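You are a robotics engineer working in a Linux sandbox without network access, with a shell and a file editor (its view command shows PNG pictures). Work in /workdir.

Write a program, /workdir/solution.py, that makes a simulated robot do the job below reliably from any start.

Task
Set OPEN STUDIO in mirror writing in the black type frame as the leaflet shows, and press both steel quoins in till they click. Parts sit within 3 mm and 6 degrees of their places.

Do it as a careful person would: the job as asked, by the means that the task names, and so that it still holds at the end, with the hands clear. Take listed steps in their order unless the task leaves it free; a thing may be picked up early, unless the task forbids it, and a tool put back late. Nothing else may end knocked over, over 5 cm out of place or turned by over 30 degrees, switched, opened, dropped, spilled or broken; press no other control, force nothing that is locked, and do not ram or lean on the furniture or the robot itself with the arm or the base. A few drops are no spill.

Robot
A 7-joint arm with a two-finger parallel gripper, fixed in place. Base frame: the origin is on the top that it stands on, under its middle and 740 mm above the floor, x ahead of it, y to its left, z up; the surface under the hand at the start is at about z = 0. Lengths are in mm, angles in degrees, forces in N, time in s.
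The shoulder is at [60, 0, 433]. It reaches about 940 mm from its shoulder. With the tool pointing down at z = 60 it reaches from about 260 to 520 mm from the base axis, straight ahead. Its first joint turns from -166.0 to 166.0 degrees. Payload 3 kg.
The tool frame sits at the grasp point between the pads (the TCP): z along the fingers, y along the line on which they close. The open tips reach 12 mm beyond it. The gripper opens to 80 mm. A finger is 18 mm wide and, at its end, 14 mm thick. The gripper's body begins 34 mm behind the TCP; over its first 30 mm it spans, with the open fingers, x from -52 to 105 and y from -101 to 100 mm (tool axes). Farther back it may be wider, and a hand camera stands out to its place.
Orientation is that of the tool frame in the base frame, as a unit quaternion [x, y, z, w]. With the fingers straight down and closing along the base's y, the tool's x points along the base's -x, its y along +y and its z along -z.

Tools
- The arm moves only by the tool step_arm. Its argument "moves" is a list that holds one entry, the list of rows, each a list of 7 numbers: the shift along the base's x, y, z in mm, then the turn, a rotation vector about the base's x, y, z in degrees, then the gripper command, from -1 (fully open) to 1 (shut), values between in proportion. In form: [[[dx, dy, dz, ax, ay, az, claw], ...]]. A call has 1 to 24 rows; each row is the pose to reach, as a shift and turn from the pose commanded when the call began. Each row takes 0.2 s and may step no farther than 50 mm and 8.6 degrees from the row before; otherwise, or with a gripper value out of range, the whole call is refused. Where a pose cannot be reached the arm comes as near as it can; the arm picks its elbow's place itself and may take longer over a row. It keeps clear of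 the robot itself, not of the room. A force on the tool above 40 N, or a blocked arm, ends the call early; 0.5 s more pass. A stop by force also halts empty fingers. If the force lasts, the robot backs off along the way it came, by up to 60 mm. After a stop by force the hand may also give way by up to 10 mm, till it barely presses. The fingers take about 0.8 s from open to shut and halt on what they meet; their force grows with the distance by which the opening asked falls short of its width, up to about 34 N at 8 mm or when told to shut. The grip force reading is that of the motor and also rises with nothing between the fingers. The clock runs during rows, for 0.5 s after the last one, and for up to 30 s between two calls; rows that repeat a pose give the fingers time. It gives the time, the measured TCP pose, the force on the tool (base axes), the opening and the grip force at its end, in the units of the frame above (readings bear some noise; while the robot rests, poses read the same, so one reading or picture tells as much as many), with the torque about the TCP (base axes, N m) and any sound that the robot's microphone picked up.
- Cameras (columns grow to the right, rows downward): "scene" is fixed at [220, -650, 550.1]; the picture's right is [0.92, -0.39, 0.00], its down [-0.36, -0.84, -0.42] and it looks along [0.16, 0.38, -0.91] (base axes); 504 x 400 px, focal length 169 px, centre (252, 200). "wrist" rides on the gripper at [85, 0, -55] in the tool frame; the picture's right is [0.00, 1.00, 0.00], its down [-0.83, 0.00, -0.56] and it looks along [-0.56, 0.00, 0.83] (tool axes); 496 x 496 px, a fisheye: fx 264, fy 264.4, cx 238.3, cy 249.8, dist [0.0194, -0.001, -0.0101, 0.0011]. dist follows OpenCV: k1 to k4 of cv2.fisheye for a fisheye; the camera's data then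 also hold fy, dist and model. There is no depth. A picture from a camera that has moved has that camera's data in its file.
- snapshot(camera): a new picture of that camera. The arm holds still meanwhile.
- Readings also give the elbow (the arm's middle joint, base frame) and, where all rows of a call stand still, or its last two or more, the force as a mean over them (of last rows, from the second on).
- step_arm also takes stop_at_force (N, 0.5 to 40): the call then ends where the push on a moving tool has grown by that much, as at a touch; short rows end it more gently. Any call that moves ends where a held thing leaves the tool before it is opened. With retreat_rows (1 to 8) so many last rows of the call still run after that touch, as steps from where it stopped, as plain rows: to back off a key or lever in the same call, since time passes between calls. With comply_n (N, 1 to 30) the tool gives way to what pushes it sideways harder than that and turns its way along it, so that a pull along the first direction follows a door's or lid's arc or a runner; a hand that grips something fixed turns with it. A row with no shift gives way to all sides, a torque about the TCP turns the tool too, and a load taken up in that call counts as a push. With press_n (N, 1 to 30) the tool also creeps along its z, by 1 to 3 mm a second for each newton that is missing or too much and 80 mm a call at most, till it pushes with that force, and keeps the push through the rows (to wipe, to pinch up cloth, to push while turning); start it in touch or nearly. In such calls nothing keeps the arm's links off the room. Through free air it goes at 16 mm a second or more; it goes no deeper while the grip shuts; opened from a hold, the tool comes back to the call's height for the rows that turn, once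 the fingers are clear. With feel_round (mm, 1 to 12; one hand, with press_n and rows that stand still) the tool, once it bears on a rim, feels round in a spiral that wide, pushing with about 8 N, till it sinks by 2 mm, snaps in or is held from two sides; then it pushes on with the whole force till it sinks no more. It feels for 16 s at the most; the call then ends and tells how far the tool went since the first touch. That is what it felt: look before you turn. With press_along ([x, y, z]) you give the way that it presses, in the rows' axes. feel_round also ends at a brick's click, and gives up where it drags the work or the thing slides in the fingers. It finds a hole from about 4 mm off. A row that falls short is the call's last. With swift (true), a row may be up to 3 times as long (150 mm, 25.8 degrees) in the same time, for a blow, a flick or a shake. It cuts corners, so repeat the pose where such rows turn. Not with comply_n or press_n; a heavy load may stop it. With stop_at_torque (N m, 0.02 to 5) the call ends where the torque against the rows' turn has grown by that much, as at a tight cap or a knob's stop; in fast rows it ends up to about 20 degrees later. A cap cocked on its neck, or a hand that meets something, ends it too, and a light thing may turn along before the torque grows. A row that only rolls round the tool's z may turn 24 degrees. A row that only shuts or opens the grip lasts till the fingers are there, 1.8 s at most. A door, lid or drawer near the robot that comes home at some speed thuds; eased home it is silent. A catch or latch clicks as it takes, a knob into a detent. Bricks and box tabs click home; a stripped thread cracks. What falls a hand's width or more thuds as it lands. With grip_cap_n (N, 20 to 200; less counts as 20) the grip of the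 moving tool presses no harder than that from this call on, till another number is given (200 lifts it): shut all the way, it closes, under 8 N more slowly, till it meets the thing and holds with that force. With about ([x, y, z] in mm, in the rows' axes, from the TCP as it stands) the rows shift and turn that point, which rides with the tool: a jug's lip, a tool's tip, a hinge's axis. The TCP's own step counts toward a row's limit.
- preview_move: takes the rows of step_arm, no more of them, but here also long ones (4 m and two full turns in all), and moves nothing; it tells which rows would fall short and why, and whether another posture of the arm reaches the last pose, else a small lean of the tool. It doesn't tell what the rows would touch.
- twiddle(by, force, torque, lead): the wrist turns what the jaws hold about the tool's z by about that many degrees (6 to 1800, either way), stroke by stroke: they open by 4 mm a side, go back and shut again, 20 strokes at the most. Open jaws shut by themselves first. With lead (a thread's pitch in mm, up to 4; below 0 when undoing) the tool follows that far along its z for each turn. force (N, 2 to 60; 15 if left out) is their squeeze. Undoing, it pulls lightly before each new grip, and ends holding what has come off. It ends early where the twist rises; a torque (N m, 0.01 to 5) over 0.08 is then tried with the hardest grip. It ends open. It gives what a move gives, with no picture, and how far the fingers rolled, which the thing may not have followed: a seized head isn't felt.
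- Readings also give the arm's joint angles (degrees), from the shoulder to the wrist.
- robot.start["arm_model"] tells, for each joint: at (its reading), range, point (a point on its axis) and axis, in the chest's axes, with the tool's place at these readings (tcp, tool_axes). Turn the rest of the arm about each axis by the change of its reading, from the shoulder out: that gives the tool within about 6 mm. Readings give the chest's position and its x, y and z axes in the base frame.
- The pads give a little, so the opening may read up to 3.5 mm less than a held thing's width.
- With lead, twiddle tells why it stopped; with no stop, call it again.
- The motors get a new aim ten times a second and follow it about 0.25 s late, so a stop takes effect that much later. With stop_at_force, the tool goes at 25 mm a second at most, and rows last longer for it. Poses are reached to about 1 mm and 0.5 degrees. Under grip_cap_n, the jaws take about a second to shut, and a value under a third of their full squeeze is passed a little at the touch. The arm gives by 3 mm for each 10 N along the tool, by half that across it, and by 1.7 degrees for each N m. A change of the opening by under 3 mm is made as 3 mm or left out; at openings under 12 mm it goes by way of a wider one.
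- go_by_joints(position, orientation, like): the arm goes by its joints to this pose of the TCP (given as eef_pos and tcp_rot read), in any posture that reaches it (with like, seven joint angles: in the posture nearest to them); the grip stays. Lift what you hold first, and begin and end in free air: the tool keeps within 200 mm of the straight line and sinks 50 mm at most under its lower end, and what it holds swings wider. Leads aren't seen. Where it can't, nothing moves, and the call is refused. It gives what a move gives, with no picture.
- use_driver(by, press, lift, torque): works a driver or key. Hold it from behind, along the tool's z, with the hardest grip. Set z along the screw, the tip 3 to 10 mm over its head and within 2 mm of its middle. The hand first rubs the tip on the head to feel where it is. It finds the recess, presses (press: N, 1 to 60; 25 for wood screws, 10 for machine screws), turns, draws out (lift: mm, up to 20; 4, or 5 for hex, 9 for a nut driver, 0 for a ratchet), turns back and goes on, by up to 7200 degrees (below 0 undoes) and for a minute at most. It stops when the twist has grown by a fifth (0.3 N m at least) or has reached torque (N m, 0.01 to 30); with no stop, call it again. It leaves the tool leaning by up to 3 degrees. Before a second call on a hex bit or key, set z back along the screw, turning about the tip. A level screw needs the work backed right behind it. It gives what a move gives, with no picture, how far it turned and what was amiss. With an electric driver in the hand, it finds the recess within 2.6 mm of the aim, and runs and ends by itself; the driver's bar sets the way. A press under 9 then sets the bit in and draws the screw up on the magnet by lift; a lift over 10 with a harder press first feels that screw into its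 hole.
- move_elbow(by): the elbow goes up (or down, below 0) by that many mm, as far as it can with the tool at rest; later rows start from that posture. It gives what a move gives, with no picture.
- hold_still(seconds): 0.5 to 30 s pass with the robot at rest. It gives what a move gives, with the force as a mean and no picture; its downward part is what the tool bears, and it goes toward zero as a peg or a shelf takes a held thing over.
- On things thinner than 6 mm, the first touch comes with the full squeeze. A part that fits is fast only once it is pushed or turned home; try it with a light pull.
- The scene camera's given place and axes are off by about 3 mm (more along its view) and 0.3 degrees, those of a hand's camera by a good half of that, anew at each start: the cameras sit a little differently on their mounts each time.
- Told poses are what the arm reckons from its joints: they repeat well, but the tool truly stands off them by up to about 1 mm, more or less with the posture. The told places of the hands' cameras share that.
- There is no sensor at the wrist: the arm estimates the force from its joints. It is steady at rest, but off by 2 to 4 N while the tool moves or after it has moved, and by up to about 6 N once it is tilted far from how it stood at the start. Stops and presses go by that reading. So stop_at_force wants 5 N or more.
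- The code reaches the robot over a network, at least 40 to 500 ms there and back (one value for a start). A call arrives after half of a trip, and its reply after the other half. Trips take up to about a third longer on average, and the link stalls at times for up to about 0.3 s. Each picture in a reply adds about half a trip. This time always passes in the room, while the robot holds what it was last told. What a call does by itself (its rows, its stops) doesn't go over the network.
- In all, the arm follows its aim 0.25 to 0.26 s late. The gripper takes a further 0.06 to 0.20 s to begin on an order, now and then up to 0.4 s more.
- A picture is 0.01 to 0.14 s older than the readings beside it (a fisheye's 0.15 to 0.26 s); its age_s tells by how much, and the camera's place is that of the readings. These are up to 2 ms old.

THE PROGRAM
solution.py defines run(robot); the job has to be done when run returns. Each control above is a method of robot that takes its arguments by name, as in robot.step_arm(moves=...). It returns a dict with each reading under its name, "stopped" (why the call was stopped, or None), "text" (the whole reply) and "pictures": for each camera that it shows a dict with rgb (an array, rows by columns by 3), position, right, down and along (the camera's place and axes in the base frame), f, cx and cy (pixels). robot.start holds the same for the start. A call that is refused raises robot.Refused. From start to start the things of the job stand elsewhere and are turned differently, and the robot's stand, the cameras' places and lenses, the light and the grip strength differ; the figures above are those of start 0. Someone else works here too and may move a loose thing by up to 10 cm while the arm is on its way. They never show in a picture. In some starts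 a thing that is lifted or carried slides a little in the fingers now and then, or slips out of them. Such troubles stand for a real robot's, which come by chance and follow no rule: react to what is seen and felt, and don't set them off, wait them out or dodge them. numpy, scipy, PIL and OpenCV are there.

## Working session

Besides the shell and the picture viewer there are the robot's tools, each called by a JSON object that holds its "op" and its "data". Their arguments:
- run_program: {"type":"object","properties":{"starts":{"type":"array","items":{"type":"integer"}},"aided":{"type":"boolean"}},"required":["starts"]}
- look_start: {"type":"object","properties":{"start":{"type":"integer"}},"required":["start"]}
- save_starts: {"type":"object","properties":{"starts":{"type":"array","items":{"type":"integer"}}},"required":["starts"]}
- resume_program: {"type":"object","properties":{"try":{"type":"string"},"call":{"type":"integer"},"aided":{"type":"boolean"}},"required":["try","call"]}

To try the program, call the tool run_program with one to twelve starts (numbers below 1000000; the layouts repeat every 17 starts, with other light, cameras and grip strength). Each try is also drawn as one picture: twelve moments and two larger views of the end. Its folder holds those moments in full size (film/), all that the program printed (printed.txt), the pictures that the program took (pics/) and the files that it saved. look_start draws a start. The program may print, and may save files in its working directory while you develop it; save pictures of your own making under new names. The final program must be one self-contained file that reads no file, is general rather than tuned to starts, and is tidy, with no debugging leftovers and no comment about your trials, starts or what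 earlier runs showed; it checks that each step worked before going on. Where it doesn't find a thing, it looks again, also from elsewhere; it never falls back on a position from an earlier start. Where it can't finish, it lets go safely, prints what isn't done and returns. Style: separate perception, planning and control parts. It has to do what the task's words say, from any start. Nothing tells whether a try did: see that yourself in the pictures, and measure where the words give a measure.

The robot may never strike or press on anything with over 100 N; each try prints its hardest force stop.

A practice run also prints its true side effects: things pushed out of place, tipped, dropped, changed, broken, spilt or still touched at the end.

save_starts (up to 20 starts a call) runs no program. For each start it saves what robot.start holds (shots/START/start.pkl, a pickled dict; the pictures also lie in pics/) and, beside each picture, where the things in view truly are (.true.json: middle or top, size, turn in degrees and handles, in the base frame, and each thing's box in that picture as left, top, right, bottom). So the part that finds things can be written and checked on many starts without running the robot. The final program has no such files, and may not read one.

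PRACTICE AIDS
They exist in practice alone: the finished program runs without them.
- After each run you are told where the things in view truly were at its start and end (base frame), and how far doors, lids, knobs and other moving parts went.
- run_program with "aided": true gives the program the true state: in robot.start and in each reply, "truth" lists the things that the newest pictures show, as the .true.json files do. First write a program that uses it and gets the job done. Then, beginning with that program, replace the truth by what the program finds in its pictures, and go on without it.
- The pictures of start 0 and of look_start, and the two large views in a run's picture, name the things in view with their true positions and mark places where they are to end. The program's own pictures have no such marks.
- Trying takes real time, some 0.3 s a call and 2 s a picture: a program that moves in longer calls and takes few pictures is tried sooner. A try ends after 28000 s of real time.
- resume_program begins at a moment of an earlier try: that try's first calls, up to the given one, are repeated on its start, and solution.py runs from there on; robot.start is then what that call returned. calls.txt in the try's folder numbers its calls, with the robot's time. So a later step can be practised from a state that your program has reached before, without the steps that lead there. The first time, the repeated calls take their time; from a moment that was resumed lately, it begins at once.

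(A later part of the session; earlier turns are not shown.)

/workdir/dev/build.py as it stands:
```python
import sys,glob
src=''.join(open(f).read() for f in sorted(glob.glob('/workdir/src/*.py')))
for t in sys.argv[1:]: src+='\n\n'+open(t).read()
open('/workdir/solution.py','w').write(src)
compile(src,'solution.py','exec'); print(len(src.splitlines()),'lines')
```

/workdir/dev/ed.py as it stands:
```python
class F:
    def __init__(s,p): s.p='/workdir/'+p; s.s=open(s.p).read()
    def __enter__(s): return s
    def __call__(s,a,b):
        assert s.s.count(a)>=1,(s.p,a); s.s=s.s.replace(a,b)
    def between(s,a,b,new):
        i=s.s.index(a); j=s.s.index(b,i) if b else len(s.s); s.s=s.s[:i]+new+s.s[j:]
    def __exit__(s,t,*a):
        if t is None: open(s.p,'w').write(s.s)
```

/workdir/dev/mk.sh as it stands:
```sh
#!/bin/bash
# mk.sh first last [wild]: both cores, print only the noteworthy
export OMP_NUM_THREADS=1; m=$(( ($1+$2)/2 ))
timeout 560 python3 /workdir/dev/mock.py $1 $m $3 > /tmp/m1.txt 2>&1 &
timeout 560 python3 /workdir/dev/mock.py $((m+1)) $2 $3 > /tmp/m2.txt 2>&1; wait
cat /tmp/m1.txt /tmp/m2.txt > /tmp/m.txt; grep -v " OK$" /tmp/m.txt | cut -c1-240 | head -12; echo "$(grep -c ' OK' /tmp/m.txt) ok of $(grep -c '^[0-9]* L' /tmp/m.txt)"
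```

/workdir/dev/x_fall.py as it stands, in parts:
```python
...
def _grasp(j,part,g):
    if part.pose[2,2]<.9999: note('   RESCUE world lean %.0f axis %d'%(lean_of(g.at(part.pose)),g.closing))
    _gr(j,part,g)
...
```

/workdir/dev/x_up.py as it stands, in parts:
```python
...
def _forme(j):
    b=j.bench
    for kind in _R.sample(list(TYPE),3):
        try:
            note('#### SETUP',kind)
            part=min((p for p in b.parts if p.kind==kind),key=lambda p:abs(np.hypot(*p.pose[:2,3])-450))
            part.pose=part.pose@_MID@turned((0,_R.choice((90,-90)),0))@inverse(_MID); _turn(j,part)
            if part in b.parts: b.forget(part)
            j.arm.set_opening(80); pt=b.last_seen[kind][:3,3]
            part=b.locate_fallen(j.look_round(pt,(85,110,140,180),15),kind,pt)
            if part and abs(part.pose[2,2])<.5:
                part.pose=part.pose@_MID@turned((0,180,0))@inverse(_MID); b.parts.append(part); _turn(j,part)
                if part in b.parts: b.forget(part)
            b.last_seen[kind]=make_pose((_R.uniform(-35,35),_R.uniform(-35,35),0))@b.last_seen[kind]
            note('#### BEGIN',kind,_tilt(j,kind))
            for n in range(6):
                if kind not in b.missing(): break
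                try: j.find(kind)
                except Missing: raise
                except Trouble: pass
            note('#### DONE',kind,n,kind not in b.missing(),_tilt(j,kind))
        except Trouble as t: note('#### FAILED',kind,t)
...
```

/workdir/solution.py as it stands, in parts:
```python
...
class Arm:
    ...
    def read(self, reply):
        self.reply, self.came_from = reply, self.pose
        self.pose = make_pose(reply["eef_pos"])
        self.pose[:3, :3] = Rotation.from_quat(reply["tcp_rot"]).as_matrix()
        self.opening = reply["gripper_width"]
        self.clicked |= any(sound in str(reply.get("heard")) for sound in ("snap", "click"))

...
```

{"op": "run_program", "data": {"starts": [18,21,25,28,30,31], "aided": true}}

```text
start 18: the program ran to its end; ended at 911 s after 395 calls; force stops 0; side effects: none; picture: runs/067_start18/film.png
truly, at the start (base frame, mm): type frame middle [457.0, 306.0, 9.0], turned 61.0 degrees; leaf block middle [280.0, 315.0, 17.0], turned 0.0 degrees; letter o block middle [200.0, 315.0, 17.0], turned -1.0 degrees; letter p block middle [200.0, 235.0, 17.0], turned -4.0 degrees; letter e block middle [280.0, 395.0, 17.0], turned 4.0 degrees; letter n block middle [200.0, 395.0, 17.0], turned -5.0 degrees; leaf block middle [643.0, 233.0, 17.0], turned 1.0 degrees; letter s block middle [280.0, 235.0, 17.0], turned 4.0 degrees; letter t block middle [120.0, 315.0, 17.0], turned -4.0 degrees; letter u block middle [703.0, 234.0, 17.0], turned 2.0 degrees; letter d block middle [120.0, 395.0, 17.0], turned 1.0 degrees; letter i block middle [96.0, 254.0, 17.0], turned 55.0 degrees; letter o block middle [743.0, 142.0, 12.0], turned 101.0 degrees; narrow spacer bar middle [706.0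, 299.0, 13.0], turned 1.0 degrees; wide spacer bar middle [705.0, 349.0, 13.0], turned 1.0 degrees; spring quoin middle [649.0, 403.0, 14.0], turned 1.0 degrees
truly, at the end (base frame, mm): type frame middle [457.0, 306.0, 9.0], turned 61.0 degrees; leaf block middle [261.0, 341.0, 17.0], turned -2.0 degrees; letter o block middle [200.0, 316.0, 17.0], turned -1.0 degrees; letter p block middle [200.0, 255.0, 17.0], turned 0.0 degrees; letter e block middle [280.0, 395.0, 17.0], turned 4.0 degrees; letter n block middle [200.0, 395.0, 17.0], turned -5.0 degrees; leaf block middle [643.0, 233.0, 17.0], turned 1.0 degrees; letter s block middle [262.0, 253.0, 17.0], turned 150.0 degrees; letter t block middle [120.0, 315.0, 17.0], turned -4.0 degrees; letter u block middle [703.0, 234.0, 17.0], turned 2.0 degrees; letter d block middle [120.0, 395.0, 17.0], turned 1.0 degrees; letter i block middle [96.0, 254.0, 17.0], turned 55.0 degrees; letter o block middle [743.0, 142.0, 12.0], turned 101.0 degrees; narrow spacer bar middle [706.0, 299.0, 13.0], turned 1.0 degrees; wide spacer bar middle [705.0, 349.0, 13.0], turned 1.0 degrees; spring quoin middle [649.0, 403.0, 14.0], turned 1.0 degrees
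Not done: leaf, O, P, E, N, leaf, narrow spacer, S, T, U, D, I, O, wide spacer, quoin, quoin

start 21: the program ran to its end; ended at 555 s after 245 calls; force stops 0; side effects: none; picture: runs/067_start21/film.png
truly, at the start (base frame, mm): type frame middle [338.0, -458.0, 9.0], turned 166.0 degrees; leaf block middle [315.0, -280.0, 17.0], turned -90.0 degrees; letter o block middle [315.0, -200.0, 17.0], turned -91.0 degrees; letter p block middle [235.0, -200.0, 17.0], turned -94.0 degrees; letter e block middle [395.0, -280.0, 17.0], turned -86.0 degrees; letter n block middle [395.0, -200.0, 17.0], turned -95.0 degrees; leaf block middle [230.0, -640.0, 17.0], turned -90.0 degrees; letter s block middle [235.0, -280.0, 17.0], turned -86.0 degrees; letter t block middle [315.0, -120.0, 17.0], turned -94.0 degrees; letter u block middle [221.0, -741.0, 17.0], turned 82.0 degrees; letter d block middle [395.0, -120.0, 17.0], turned -89.0 degrees; letter i block middle [224.0, -151.0, 17.0], turned 178.0 degrees; letter o block middle [69.0, -723.0, 12.0], turned 174.0 degrees; narrow spacer bar middle [295.0, -705.0, 13.0], turned -90.0 degrees; wide spacer bar middle [345.0, -705.0, 13.0], turned -90.0 degrees; spring quoin middle [400.0, -650.0, 14.0], turned -90.0 degrees
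truly, at the end (base frame, mm): type frame middle [338.0, -458.0, 9.0], turned 166.0 degrees; leaf block middle [314.0, -263.0, 17.0], turned -90.0 degrees; letter o block middle [315.0, -200.0, 17.0], turned -91.0 degrees; letter p block middle [235.0, -200.0, 17.0], turned -94.0 degrees; letter e block middle [374.0, -288.0, 17.0], turned -90.0 degrees; letter n block middle [375.0, -172.0, 17.0], turned -91.0 degrees; leaf block middle [230.0, -640.0, 17.0], turned -90.0 degrees; letter s block middle [235.0, -280.0, 17.0], turned -86.0 degrees; letter t block middle [315.0, -120.0, 17.0], turned -94.0 degrees; letter u block middle [221.0, -741.0, 17.0], turned 82.0 degrees; letter d block middle [395.0, -120.0, 17.0], turned -89.0 degrees; letter i block middle [224.0, -151.0, 17.0], turned 178.0 degrees; letter o block middle [69.0, -723.0, 12.0], turned 174.0 degrees; narrow spacer bar middle [295.0, -705.0, 13.0], turned -90.0 degrees; wide spacer bar middle [345.0, -705.0, 13.0], turned -90.0 degrees; spring quoin middle [400.0, -650.0, 14.0], turned -90.0 degrees
Not done: leaf, O, P, E, N, leaf, narrow spacer, S, T, U, D, I, O, wide spacer, quoin, quoin

start 25: the program ran to its end; ended at 507 s after 192 calls; force stops 0; side effects: none; picture: runs/067_start25/film.png
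truly, at the start (base frame, mm): type frame middle [333.0, -152.0, 9.0], turned -87.0 degrees; leaf block middle [316.0, 12.0, 17.0], turned -94.0 degrees; letter o block middle [322.0, 92.0, 17.0], turned -95.0 degrees; letter p block middle [231.0, 120.0, 17.0], turned 75.0 degrees; letter e block middle [396.0, 6.0, 17.0], turned -90.0 degrees; letter n block middle [402.0, 86.0, 17.0], turned -99.0 degrees; leaf block middle [230.0, -340.0, 17.0], turned -90.0 degrees; letter s block middle [237.0, 17.0, 17.0], turned -90.0 degrees; letter t block middle [328.0, 171.0, 17.0], turned -98.0 degrees; letter u block middle [104.0, -406.0, 12.0], turned -141.0 degrees; letter d block middle [408.0, 166.0, 17.0], turned -93.0 degrees; letter i block middle [271.0, 178.0, 17.0], turned -87.0 degrees; letter o block middle [254.0, -523.0, 17.0], turned -51.0 degrees; narrow spacer bar middle [295.0, -405.0, 13.0], turned -90.0 degrees; wide spacer bar middle [345.0, -405.0, 13.0], turned -90.0 degrees; spring quoin middle [400.0, -350.0, 14.0], turned -90.0 degrees
truly, at the end (base frame, mm): type frame middle [333.0, -152.0, 9.0], turned -87.0 degrees; leaf block middle [316.0, 12.0, 17.0], turned -94.0 degrees; letter o block middle [322.0, 92.0, 17.0], turned -95.0 degrees; letter p block middle [231.0, 120.0, 17.0], turned 75.0 degrees; letter e block middle [396.0, 6.0, 17.0], turned -90.0 degrees; letter n block middle [402.0, 86.0, 17.0], turned -99.0 degrees; leaf block middle [230.0, -340.0, 17.0], turned -90.0 degrees; letter s block middle [237.0, 17.0, 17.0], turned -90.0 degrees; letter t block middle [328.0, 171.0, 17.0], turned -98.0 degrees; letter u block middle [104.0, -406.0, 12.0], turned -141.0 degrees; letter d block middle [408.0, 166.0, 17.0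], turned -93.0 degrees; letter i block middle [265.0, 189.0, 17.0], turned 116.0 degrees; letter o block middle [254.0, -523.0, 17.0], turned -51.0 degrees; narrow spacer bar middle [295.0, -405.0, 13.0], turned -90.0 degrees; wide spacer bar middle [345.0, -405.0, 13.0], turned -90.0 degrees; spring quoin middle [400.0, -350.0, 14.0], turned -90.0 degrees
Not done: leaf, O, P, E, N, leaf, narrow spacer, S, T, U, D, I, O, wide spacer, quoin, quoin

start 28: the program ran to its end; ended at 568 s after 271 calls; force stops 0; side effects: none; picture: runs/067_start28/film.png
truly, at the start (base frame, mm): type frame middle [274.0, 198.0, 9.0], turned 60.0 degrees; leaf block middle [138.0, 308.0, 17.0], turned -45.0 degrees; letter o block middle [81.0, 364.0, 17.0], turned -46.0 degrees; letter p block middle [25.0, 308.0, 17.0], turned -49.0 degrees; letter e block middle [194.0, 364.0, 17.0], turned -41.0 degrees; letter n block middle [138.0, 421.0, 17.0], turned -50.0 degrees; leaf block middle [332.0, -7.0, 17.0], turned -45.0 degrees; letter s block middle [81.0, 251.0, 17.0], turned -41.0 degrees; letter t block middle [25.0, 421.0, 17.0], turned -49.0 degrees; letter u block middle [313.0, -113.0, 12.0], turned -71.0 degrees; letter d block middle [81.0, 477.0, 17.0], turned -44.0 degrees; letter i block middle [-38.0, 339.0, 17.0], turned 24.0 degrees; letter o block middle [459.0, -108.0, 17.0], turned 69.0 degrees; narrow spacer bar middle [424.0, -7.0, 13.0], turned -45.0 degrees; wide spacer bar middle [460.0, 28.0, 13.0], turned -45.0 degrees; spring quoin middle [460.0, 106.0, 14.0], turned -45.0 degrees
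truly, at the end (base frame, mm): type frame middle [274.0, 198.0, 9.0], turned 60.0 degrees; leaf block middle [138.0, 308.0, 17.0], turned -45.0 degrees; letter o block middle [81.0, 364.0, 17.0], turned -46.0 degrees; letter p block middle [12.0, 346.0, 17.0], turned -14.0 degrees; letter e block middle [194.0, 364.0, 17.0], turned -41.0 degrees; letter n block middle [138.0, 421.0, 17.0], turned -50.0 degrees; leaf block middle [332.0, -7.0, 17.0], turned -45.0 degrees; letter s block middle [81.0, 251.0, 17.0], turned -41.0 degrees; letter t block middle [43.0, 387.0, 17.0], turned -76.0 degrees; letter u block middle [376.0, -10.0, 17.0], turned -44.0 degrees; letter d block middle [81.0, 477.0, 17.0], turned -44.0 degrees; letter i block middle [-38.0, 339.0, 17.0], turned 24.0 degrees; letter o block middle [459.0, -108.0, 17.0], turned 69.0 degrees; narrow spacer bar middle [424.0, -7.0, 13.0], turned -45.0 degrees; wide spacer bar middle [460.0, 28.0, 13.0], turned -45.0 degrees; spring quoin middle [460.0, 106.0, 14.0], turned -45.0 degrees
Not done: leaf, O, P, E, N, leaf, narrow spacer, S, T, U, D, I, O, wide spacer, quoin, quoin

start 30: the program ran to its end; ended at 305 s after 124 calls; force stops 0; side effects: none; picture: runs/067_start30/film.png
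truly, at the start (base frame, mm): type frame middle [448.0, 335.0, 9.0], turned 84.0 degrees; leaf block middle [280.0, 315.0, 17.0], turned 0.0 degrees; letter o block middle [200.0, 315.0, 17.0], turned -1.0 degrees; letter p block middle [178.0, 257.0, 17.0], turned 5.0 degrees; letter e block middle [280.0, 395.0, 17.0], turned 4.0 degrees; letter n block middle [200.0, 395.0, 17.0], turned -5.0 degrees; leaf block middle [640.0, 230.0, 17.0], turned 0.0 degrees; letter s block middle [280.0, 235.0, 17.0], turned 4.0 degrees; letter t block middle [120.0, 315.0, 17.0], turned -4.0 degrees; letter u block middle [788.0, 239.0, 17.0], turned 55.0 degrees; letter d block middle [120.0, 395.0, 17.0], turned 1.0 degrees; letter i block middle [96.0, 230.0, 17.0], turned 124.0 degrees; letter o block middle [722.0, 135.0, 12.0], turned 105.0 degrees; narrow spacer bar middle [705.0, 295.0, 13.0], turned 0.0 degrees; wide spacer bar middle [705.0, 345.0, 13.0], turned 0.0 degrees; spring quoin middle [650.0, 400.0, 14.0], turned 0.0 degrees
truly, at the end (base frame, mm): type frame middle [448.0, 335.0, 9.0], turned 84.0 degrees; leaf block middle [280.0, 315.0, 17.0], turned 0.0 degrees; letter o block middle [200.0, 315.0, 17.0], turned -1.0 degrees; letter p block middle [168.0, 254.0, 17.0], turned -1.0 degrees; letter e block middle [240.0, 388.0, 17.0], turned 6.0 degrees; letter n block middle [200.0, 395.0, 17.0], turned -5.0 degrees; leaf block middle [640.0, 230.0, 17.0], turned 0.0 degrees; letter s block middle [280.0, 235.0, 17.0], turned 4.0 degrees; letter t block middle [120.0, 315.0, 17.0], turned -4.0 degrees; letter u block middle [788.0, 239.0, 17.0], turned 55.0 degrees; letter d block middle [120.0, 395.0, 17.0], turned 1.0 degrees; letter i block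 middle [96.0, 230.0, 17.0], turned 124.0 degrees; letter o block middle [722.0, 135.0, 12.0], turned 105.0 degrees; narrow spacer bar middle [705.0, 295.0, 13.0], turned 0.0 degrees; wide spacer bar middle [705.0, 345.0, 13.0], turned 0.0 degrees; spring quoin middle [650.0, 400.0, 14.0], turned 0.0 degrees
Not done: leaf, O, P, E, N, leaf, narrow spacer, S, T, U, D, I, O, wide spacer, quoin, quoin

start 31: the program ran to its end; ended at 578 s after 339 calls; force stops 0; side effects: none; picture: runs/067_start31/film.png
truly, at the start (base frame, mm): type frame middle [99.0, 534.0, 9.0], turned 44.0 degrees; leaf block middle [-25.0, 421.0, 17.0], turned 45.0 degrees; letter o block middle [-81.0, 364.0, 17.0], turned 44.0 degrees; letter p block middle [-6.0, 317.0, 17.0], turned 0.0 degrees; letter e block middle [-81.0, 477.0, 17.0], turned 49.0 degrees; letter n block middle [-138.0, 421.0, 17.0], turned 40.0 degrees; leaf block middle [290.0, 615.0, 17.0], turned 45.0 degrees; letter s block middle [32.0, 364.0, 17.0], turned 49.0 degrees; letter t block middle [-138.0, 308.0, 17.0], turned 41.0 degrees; letter u block middle [423.0, 629.0, 12.0], turned -67.0 degrees; letter d block middle [-194.0, 364.0, 17.0], turned 46.0 degrees; letter i block middle [-81.0, 251.0, 17.0], turned 40.0 degrees; letter o block middle [404.0, 730.0, 17.0], turned 163.0 degrees; narrow spacer bar middle [290.0, 707.0, 13.0], turned 45.0 degrees; wide spacer bar middle [255.0, 742.0, 13.0], turned 45.0 degrees; spring quoin middle [177.0, 742.0, 14.0], turned 45.0 degrees
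truly, at the end (base frame, mm): type frame middle [99.0, 534.0, 9.0], turned 44.0 degrees; leaf block middle [-25.0, 421.0, 17.0], turned 45.0 degrees; letter o block middle [-81.0, 364.0, 17.0], turned 44.0 degrees; letter p block middle [-6.0, 317.0, 17.0], turned 0.0 degrees; letter e block middle [-81.0, 477.0, 17.0], turned 49.0 degrees; letter n block middle [-127.0, 418.0, 17.0], turned 15.0 degrees; leaf block middle [290.0, 615.0, 17.0], turned 45.0 degrees; letter s block middle [32.0, 364.0, 17.0], turned 49.0 degrees; letter t block middle [-142.0, 339.0, 17.0], turned 165.0 degrees; letter u block middle [337.0, 689.0, 17.0], turned -45.0 degrees; letter d block middle [-194.0, 364.0, 17.0], turned 46.0 degrees; letter i block middle [-81.0, 251.0, 17.0], turned 40.0 degrees; letter o block middle [404.0, 730.0, 17.0], turned 163.0 degrees; narrow spacer bar middle [290.0, 707.0, 13.0], turned 45.0 degrees; wide spacer bar middle [255.0, 742.0, 13.0], turned 45.0 degrees; spring quoin middle [177.0, 742.0, 14.0], turned 45.0 degrees
Not done: leaf, O, P, E, N, leaf, narrow spacer, S, T, U, D, I, O, wide spacer, quoin, quoin
```

```bash
cd /workdir; for d in runs/067_*; do echo "--- $d"; grep "####\|FALLEN\|RESCUE\|TROUBLE\|CRASH\|STOP\|mount" $d/dev.txt | sed -E "s/\('\([^)]*\)', //; s/ snap [0-9]+//; s/stopped in row [0-9]+: //; s/^[0-9]+ +[0-9]+s //; s/letter //g; s/\.0//g" | cut -c1-110 | tr '\n' ';' | sed 's/#### SETUP/\n/g; s/   */ /g; s/RESCUE world //g; s/FALLEN //g'; echo; done
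```

```text
--- runs/067_start18
 mount [ 1.27 0.13 -0.83 0.15 -0.1 -08] (458.1,305.3,-0|61.4) 0.83 4;
 S; lean 40 axis 1;S 3 'tilt 90 q 0.81') TRUE [('s ', [254, 257, 19], 90)]; lean 40 axis 1;lower 254.7,257.3,26.5 f -1.4,1.6,0.3 w 42 STOP GUARD ;#### BEGIN S [('s ', [260, 254, 17], 180)];S 4 'tilt 180 q 0.78') TRUE [('s ', [260, 254, 17], 180)]; lean 45 axis 1;S 4 'tilt 90 q 0.82') TRUE [('s ', [259, 255, 19], 90)]; lean 45 axis 1;#### DONE S 2 True [];
 P; lean 30 axis 1;P 4 'tilt 90 q 0.65') TRUE [('p ', [203, 255, 18], 90)]; lean 10 axis 1;#### BEGIN P [('p ', [171, 255, 18], 90)];leaf 4 'tilt 0 q 0.77') TRUE [('p ', [171, 255, 18], 90)];P 4 'tilt 90 q 0.69') TRUE [('p ', [171, 255, 18], 90)];P 2 'tilt 92 q 0.69') TRUE [('p ', [171, 255, 18], 90)]; lean 32 axis 1;#### DONE P 1 True [];
 T;T 4 'tilt 0 q 0.77') TRUE [];#### BEGIN T [];T 4 'tilt 0 q 0.73') TRUE [];#### DONE T 1 True [];
--- runs/067_start21
 mount [ 16 -1.43 -1.33 -0.12 06 03] (337,-458.6,-0|165.3) 0.90 4;
 leaf; lean 15 axis 1;leaf 4 None TRUE [];#### BEGIN leaf [];#### DONE leaf 0 True [];
 E; lean 15 axis 1;lower 374.7,-294,38.6 f -0.5,0.2,1.3 w 40.7 STOP GUARD ;E 4 'tilt 20 q 0.71') TRUE [('e ', [374, -306, 19], 19)];#### BEGIN E [('e ', [374, -306, 19], 19)];E 4 'tilt 18 q 0.74') TRUE [('e ', [374, -306, 19], 19)]; lean 13 axis 1;lower 374.7,-289.6,20.8 f -0.7,1,2 w 42 STOP GUARD ;#### DONE E 1 True [];
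 N; lean 35 axis 1;lower 374.9,-170.3,37.1 f -2.4,0.4,1.3 w 41 STOP GUARD ;N 4 'tilt 49 q 0.70') TRUE [('n ', [381, -160, 25], 50)];#### BEGIN N [('n ', [381, -160, 25], 50)];N 4 'tilt 51 q 0.67') TRUE [('n ', [381, -160, 25], 50)]; lean 21 axis 1;#### DONE N 1 True [];
--- runs/067_start25
 mount [-0.21 0.8 -0.43 -0.26 -02 -02] (332.5,-151.4,-0|-86.9) 0.90 4;
 T;T 4 'tilt 0 q 0.73') TRUE [];#### BEGIN T [];T 4 'tilt 0 q 0.83') TRUE [];#### DONE T 1 True [];
 D;D 4 'tilt 0 q 0.74') TRUE [];#### BEGIN D [];D 4 'tilt 0 q 0.75') TRUE [];#### DONE D 1 True [];
 I; lean 60 axis 1;I 4 'tilt 90 q 0.77') TRUE [('i ', [265, 190, 12], 90)]; lean 10 axis 1;lower 261.4,195.7,31.6 f -1.8,1.4,4.5 w 41 STOP GUARD ;#### BEGIN I [('i ', [255, 206, 12], 90)];I 4 'tilt 90 q 0.76') TRUE [('i ', [255, 206, 12], 90)]; lean 50 axis 1;#### DONE I 1 True [];
--- runs/067_start28
 mount [ 0.51 -1.26 -1.93 -02 -08 -06] (274.4,197.8,-0|59.8) 0.80 4;
 P; lean 35 axis 1;P 4 'tilt 90 q 0.74') TRUE [('p ', [19, 345, 18], 90)]; lean 35 axis 1;#### BEGIN P [('p ', [18, 346, 17], 180)];P 4 'tilt 180 q 0.73') TRUE [('p ', [18, 346, 17], 180)]; lean 35 axis 1;P 4 'tilt 90 q 0.83') TRUE [('p ', [16, 346, 18], 90)]; lean 35 axis 1;#### DONE P 2 True [];
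 T; lean 5 axis 1;T 4 'tilt 0 q 0.80') TRUE [];#### BEGIN T [];T 4 'tilt 0 q 0.80') TRUE [];#### DONE T 1 True [];
 U; lean 5 axis 1;U 4 None TRUE [];#### BEGIN U [];#### DONE U 0 True [];
--- runs/067_start30
 mount [ 1.82 0.38 -0.74 -0.21 07 02] (448.5,334.6,-0|84) 0.92 4;
 E; lean 35 axis 1;TROUBLE the grip on the E part failed;#### FAILED E the grip on the E part failed;
 I;I 0 None TRUE [];#### BEGIN I [];E 4 'tilt 0 q 0.78') TRUE [];#### DONE I 1 True [];
 P; lean 5 axis 1;P 4 None TRUE [];#### BEGIN P [];#### DONE P 0 True [];
--- runs/067_start31
 mount [ 0.1 19 0.92 -03 0.27 0.18] (98.5,532.6,0|43.6) 0.84 4;
 U; lean 15 axis 1;U 4 None TRUE [];#### BEGIN U [];#### DONE U 0 True [];
 T; lean 30 axis 1;T 3 'tilt 90 q 0.84') TRUE [('t ', [-142, 339, 17], 90)]; lean 30 axis 1;#### BEGIN T [('t ', [-143, 339, 17], 180)];TROUBLE the arm did not get through;T 4 'tilt 180 q 0.82') TRUE [('t ', [-143, 339, 17], 180)]; lean 30 axis 1;go -131.7,347.7,84.6 f 1.1,-1.3,-1.8 w 80 STOP the arm was blocked (arm near the robot's body); the commanded ;TROUBLE the arm did not get through;T 3 'tilt 90 q 0.89') TRUE [('t ', [-143, 339, 17], 90)]; lean 30 axis 1;#### DONE T 4 True [];
 N; lean 25 axis 1;N 4 None TRUE [];#### BEGIN N [];#### DONE N 0 True [];
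```

```bash
cd /workdir; cat > /tmp/e.py <<'E'
exec(open('/workdir/dev/ed.py').read())
with F('src/c_bench.py') as f:
    f('''        That decides for one that looks nearly the same either way round."""''','''        That decides for one that looks nearly the same either way round. A block that rolls
        over most likely does so about its y."""''')
    f('return turn[0, 0] + turn[1, 1] > 0','return turn[0, 0] / 2 + turn[1, 1] > 0')
E
python3 /tmp/e.py; python3 dev/build.py; awk 'length>100' solution.py; python3 -m pyflakes solution.py 2>&1 | head; diff final_065.py solution.py | grep -c '^[<>]'; bash dev/mk.sh 0 19
```

```text
2414 lines
python3.13: No module named pyflakes
152
6 L6 22s 477 OK quoin did not click x1;
20 ok of 20
```

```bash
cd /workdir; diff final_065.py solution.py | grep '^>' | cut -c3-
```

```text
from scipy.linalg import block_diag
def woodenness(rgb):
    return ramp((rgb[..., 0] + 4) / (rgb[..., 2] + 4), 1.05, 1.25)


    change, wood = outside - inside, woodenness(inside)
    """The hand camera's error on its mount, from views of the frame from several sides, each
    with a small error of the arm's own. Gives that correction, the frame's pose and the least
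    support among the views."""
    mount, errors = np.zeros(6), np.zeros((len(views), 2))
    sigma = np.r_[ON_TABLE, 3, 3, 3, 0.25, 0.25, 0.25, np.full(errors.size, 0.5)]
        found = [gather_evidence(View(view.picture, mount, view.hand), frame_shape,
                                 frame @ make_pose((*error, 0)), Boxes(), reach)
                 for view, error in zip(views, errors)]
        joint, by_error = Evidence.join(found), block_diag(*[f.by_pose[:, :2] for f in found])
        pull = np.r_[0, 0, -frame[2, 3], 0, 0, 0, -mount, -errors.ravel()]
        step = robust_step(np.hstack([joint.by_pose, joint.by_camera, by_error]), joint.offset,
                           joint.weight, pull, sigma, 0.5 * reach)
        mount, errors = mount + step[6:12], errors + step[12:].reshape(-1, 2)
    support = min(np.mean((abs(f.offset) < 0.8) & (f.weight > 0.2)) for f in found)
    return mount, frame, support if abs(errors).max() < 3 else 0.0
def plain_faces(views, half, point):
    """Poses, with their scores, of level faces of plain wood near a point."""
    return sweep(views, [view.rgb @ (0, 1, -1) for view in views], make_pose((*point[:2], 28)),
                 lambda p: band(p, half, -6, 0) - band(p, half, 0, 5), np.hypot(*half) + 7,
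                 np.arange(0, 180, 10))


def fit_body(views, kind, guess, hiders):
    size = (*SIZE[kind][:2], BODY_HEIGHT)
    return fit_pose(views, lambda eye: box_edges(size, eye), guess, FALLEN, hiders, FALLEN_REACHES)


    """Rough poses for a block near a point that lies on a side or stands on an end."""
    guesses = []
                    for (top, score), turn in product(plain_faces(views, half, point), turns)]
    fit, middle = fit_body(views, kind, guess, hiders), make_pose((0, 0, BODY_HEIGHT / 2))
def guess_upturned(views, kind, point):
    """Rough poses for a block near a point that lies face down."""
    faces = plain_faces(views, SIZE[kind][:2] / 2, point) if kind in TYPE else []
    return [face @ turned((180, 0, 0)) for face in best_first(faces)]


def fit_upturned(views, kind, guess, hiders):
    """The fit of a block that lies face down, and how plain its underside is. That counts for
    less than a face that shows."""
    fit, shares = fit_body(views, kind, guess, hiders), np.linspace(-0.4, 0.4, 9)
    grid = apply(fit.pose, list(product(shares, shares, [0])) * SIZE[kind])
    wood = np.concatenate([woodenness(view.colours(view.project(grid)[None])[0])
                           [view.shows(grid, hiders)] for view in views])
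    return fit, 0.85 * wood.sum() / max(len(wood), len(grid))


                doubt = max(4.5, 0.028 * np.linalg.norm(view.eye - part.pose[:3, 3]))
                shifted = distance(found.pose, part.pose) > doubt and self.has_room(found, part)
        That decides for one that looks nearly the same either way round. A block that rolls
        over most likely does so about its y."""
        return turn[0, 0] / 2 + turn[1, 1] > 0
    def locate_fallen(self, views, kind, point):
        """A missing part at any tilt near a point, or None."""
        finds = []
                                (guess_toppled(views, kind, point), fit_toppled),
                                (guess_upturned(views, kind, point), fit_upturned)):
    """Grips that take a part which lies askew; first those that can well stand it upright or,
    from face down, lay it on a side."""
    quarter = 90 * (part.pose[2, 2] < -0.7)
        hold = tool_pose(middle, side + 90 * (1 - axis), lean + quarter) @ make_pose((0, 0, -back))
        tipping = abs(np.degrees(np.arctan2(size[1 - axis], size[2])) - quarter)
        teeter = max(0, lean - LOWEST_CAMERA) / tipping
    cannot lean that far, the part is left on an edge, from which it topples on by a quarter
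    turn, or else back as it lay, but in the open."""
    lean = wrap(np.degrees(np.arctan2(-grip.hold[2, 0], -grip.hold[2, 2])) - 90) + 90
    across, excess = grip.hold[:3, 1], max(0.0, lean - LOWEST_CAMERA)
    edge = np.cross(across, (0, 0, 1)) * SIZE[kind] / 2
    lowest = edge + (0, 0, SIZE[kind][2] * (excess > 90))
    return make_pose(edge) @ turned(excess * across) @ make_pose(-lowest) @ grip.hold
STEPS_PER_PLACE = 30
# Close looks for a fallen part: the shift from where it was last seen, and the tool's from there.
CLOSE_LOOKS = ([(np.zeros(3), aside) for aside in (15, 35)]
               + [(80 * make_pose(yaw=yaw)[:3, 0], 15) for yaw in (0, 120, 240, 60, 180, 300)]
               + [(np.zeros(3), aside) for aside in (-10, 55, 0)])
        """Look for a missing part where it was last seen, then around there, then everywhere,
        until it is found or a fallen part has been picked up."""
        bench = self.bench
        for look, turn in product(CLOSE_LOOKS, range(8)):
            if turn:
            elif any(self.rescue(fallen, *look) for fallen in bench.missing()
                     if fallen in bench.last_seen):
                return
    def rescue(self, kind, shift, aside):
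        """Look for a part that may have fallen. If it lies askew, take it to a tray and turn it
        toward upright. Gives whether it was moved."""
        point = bench.last_seen[kind][:3, 3] + shift
        views = self.look_round(point, (85, 110, 140, 180), aside)
        part = bench.locate_fallen(views, kind, point) if views else None
            return False
            return False
                    return True
            return False
```

```bash
cd /workdir; ls runs | grep -E "start8[3-5][0-9]$"; ls shots | grep -E "^8[3-5][0-9]$"; cp solution.py final_068.py; rm -rf src_bak13; cp -r src src_bak13; grep -nE "open\(|pickle|truth|note\(" solution.py
```

```text
(no output)
```

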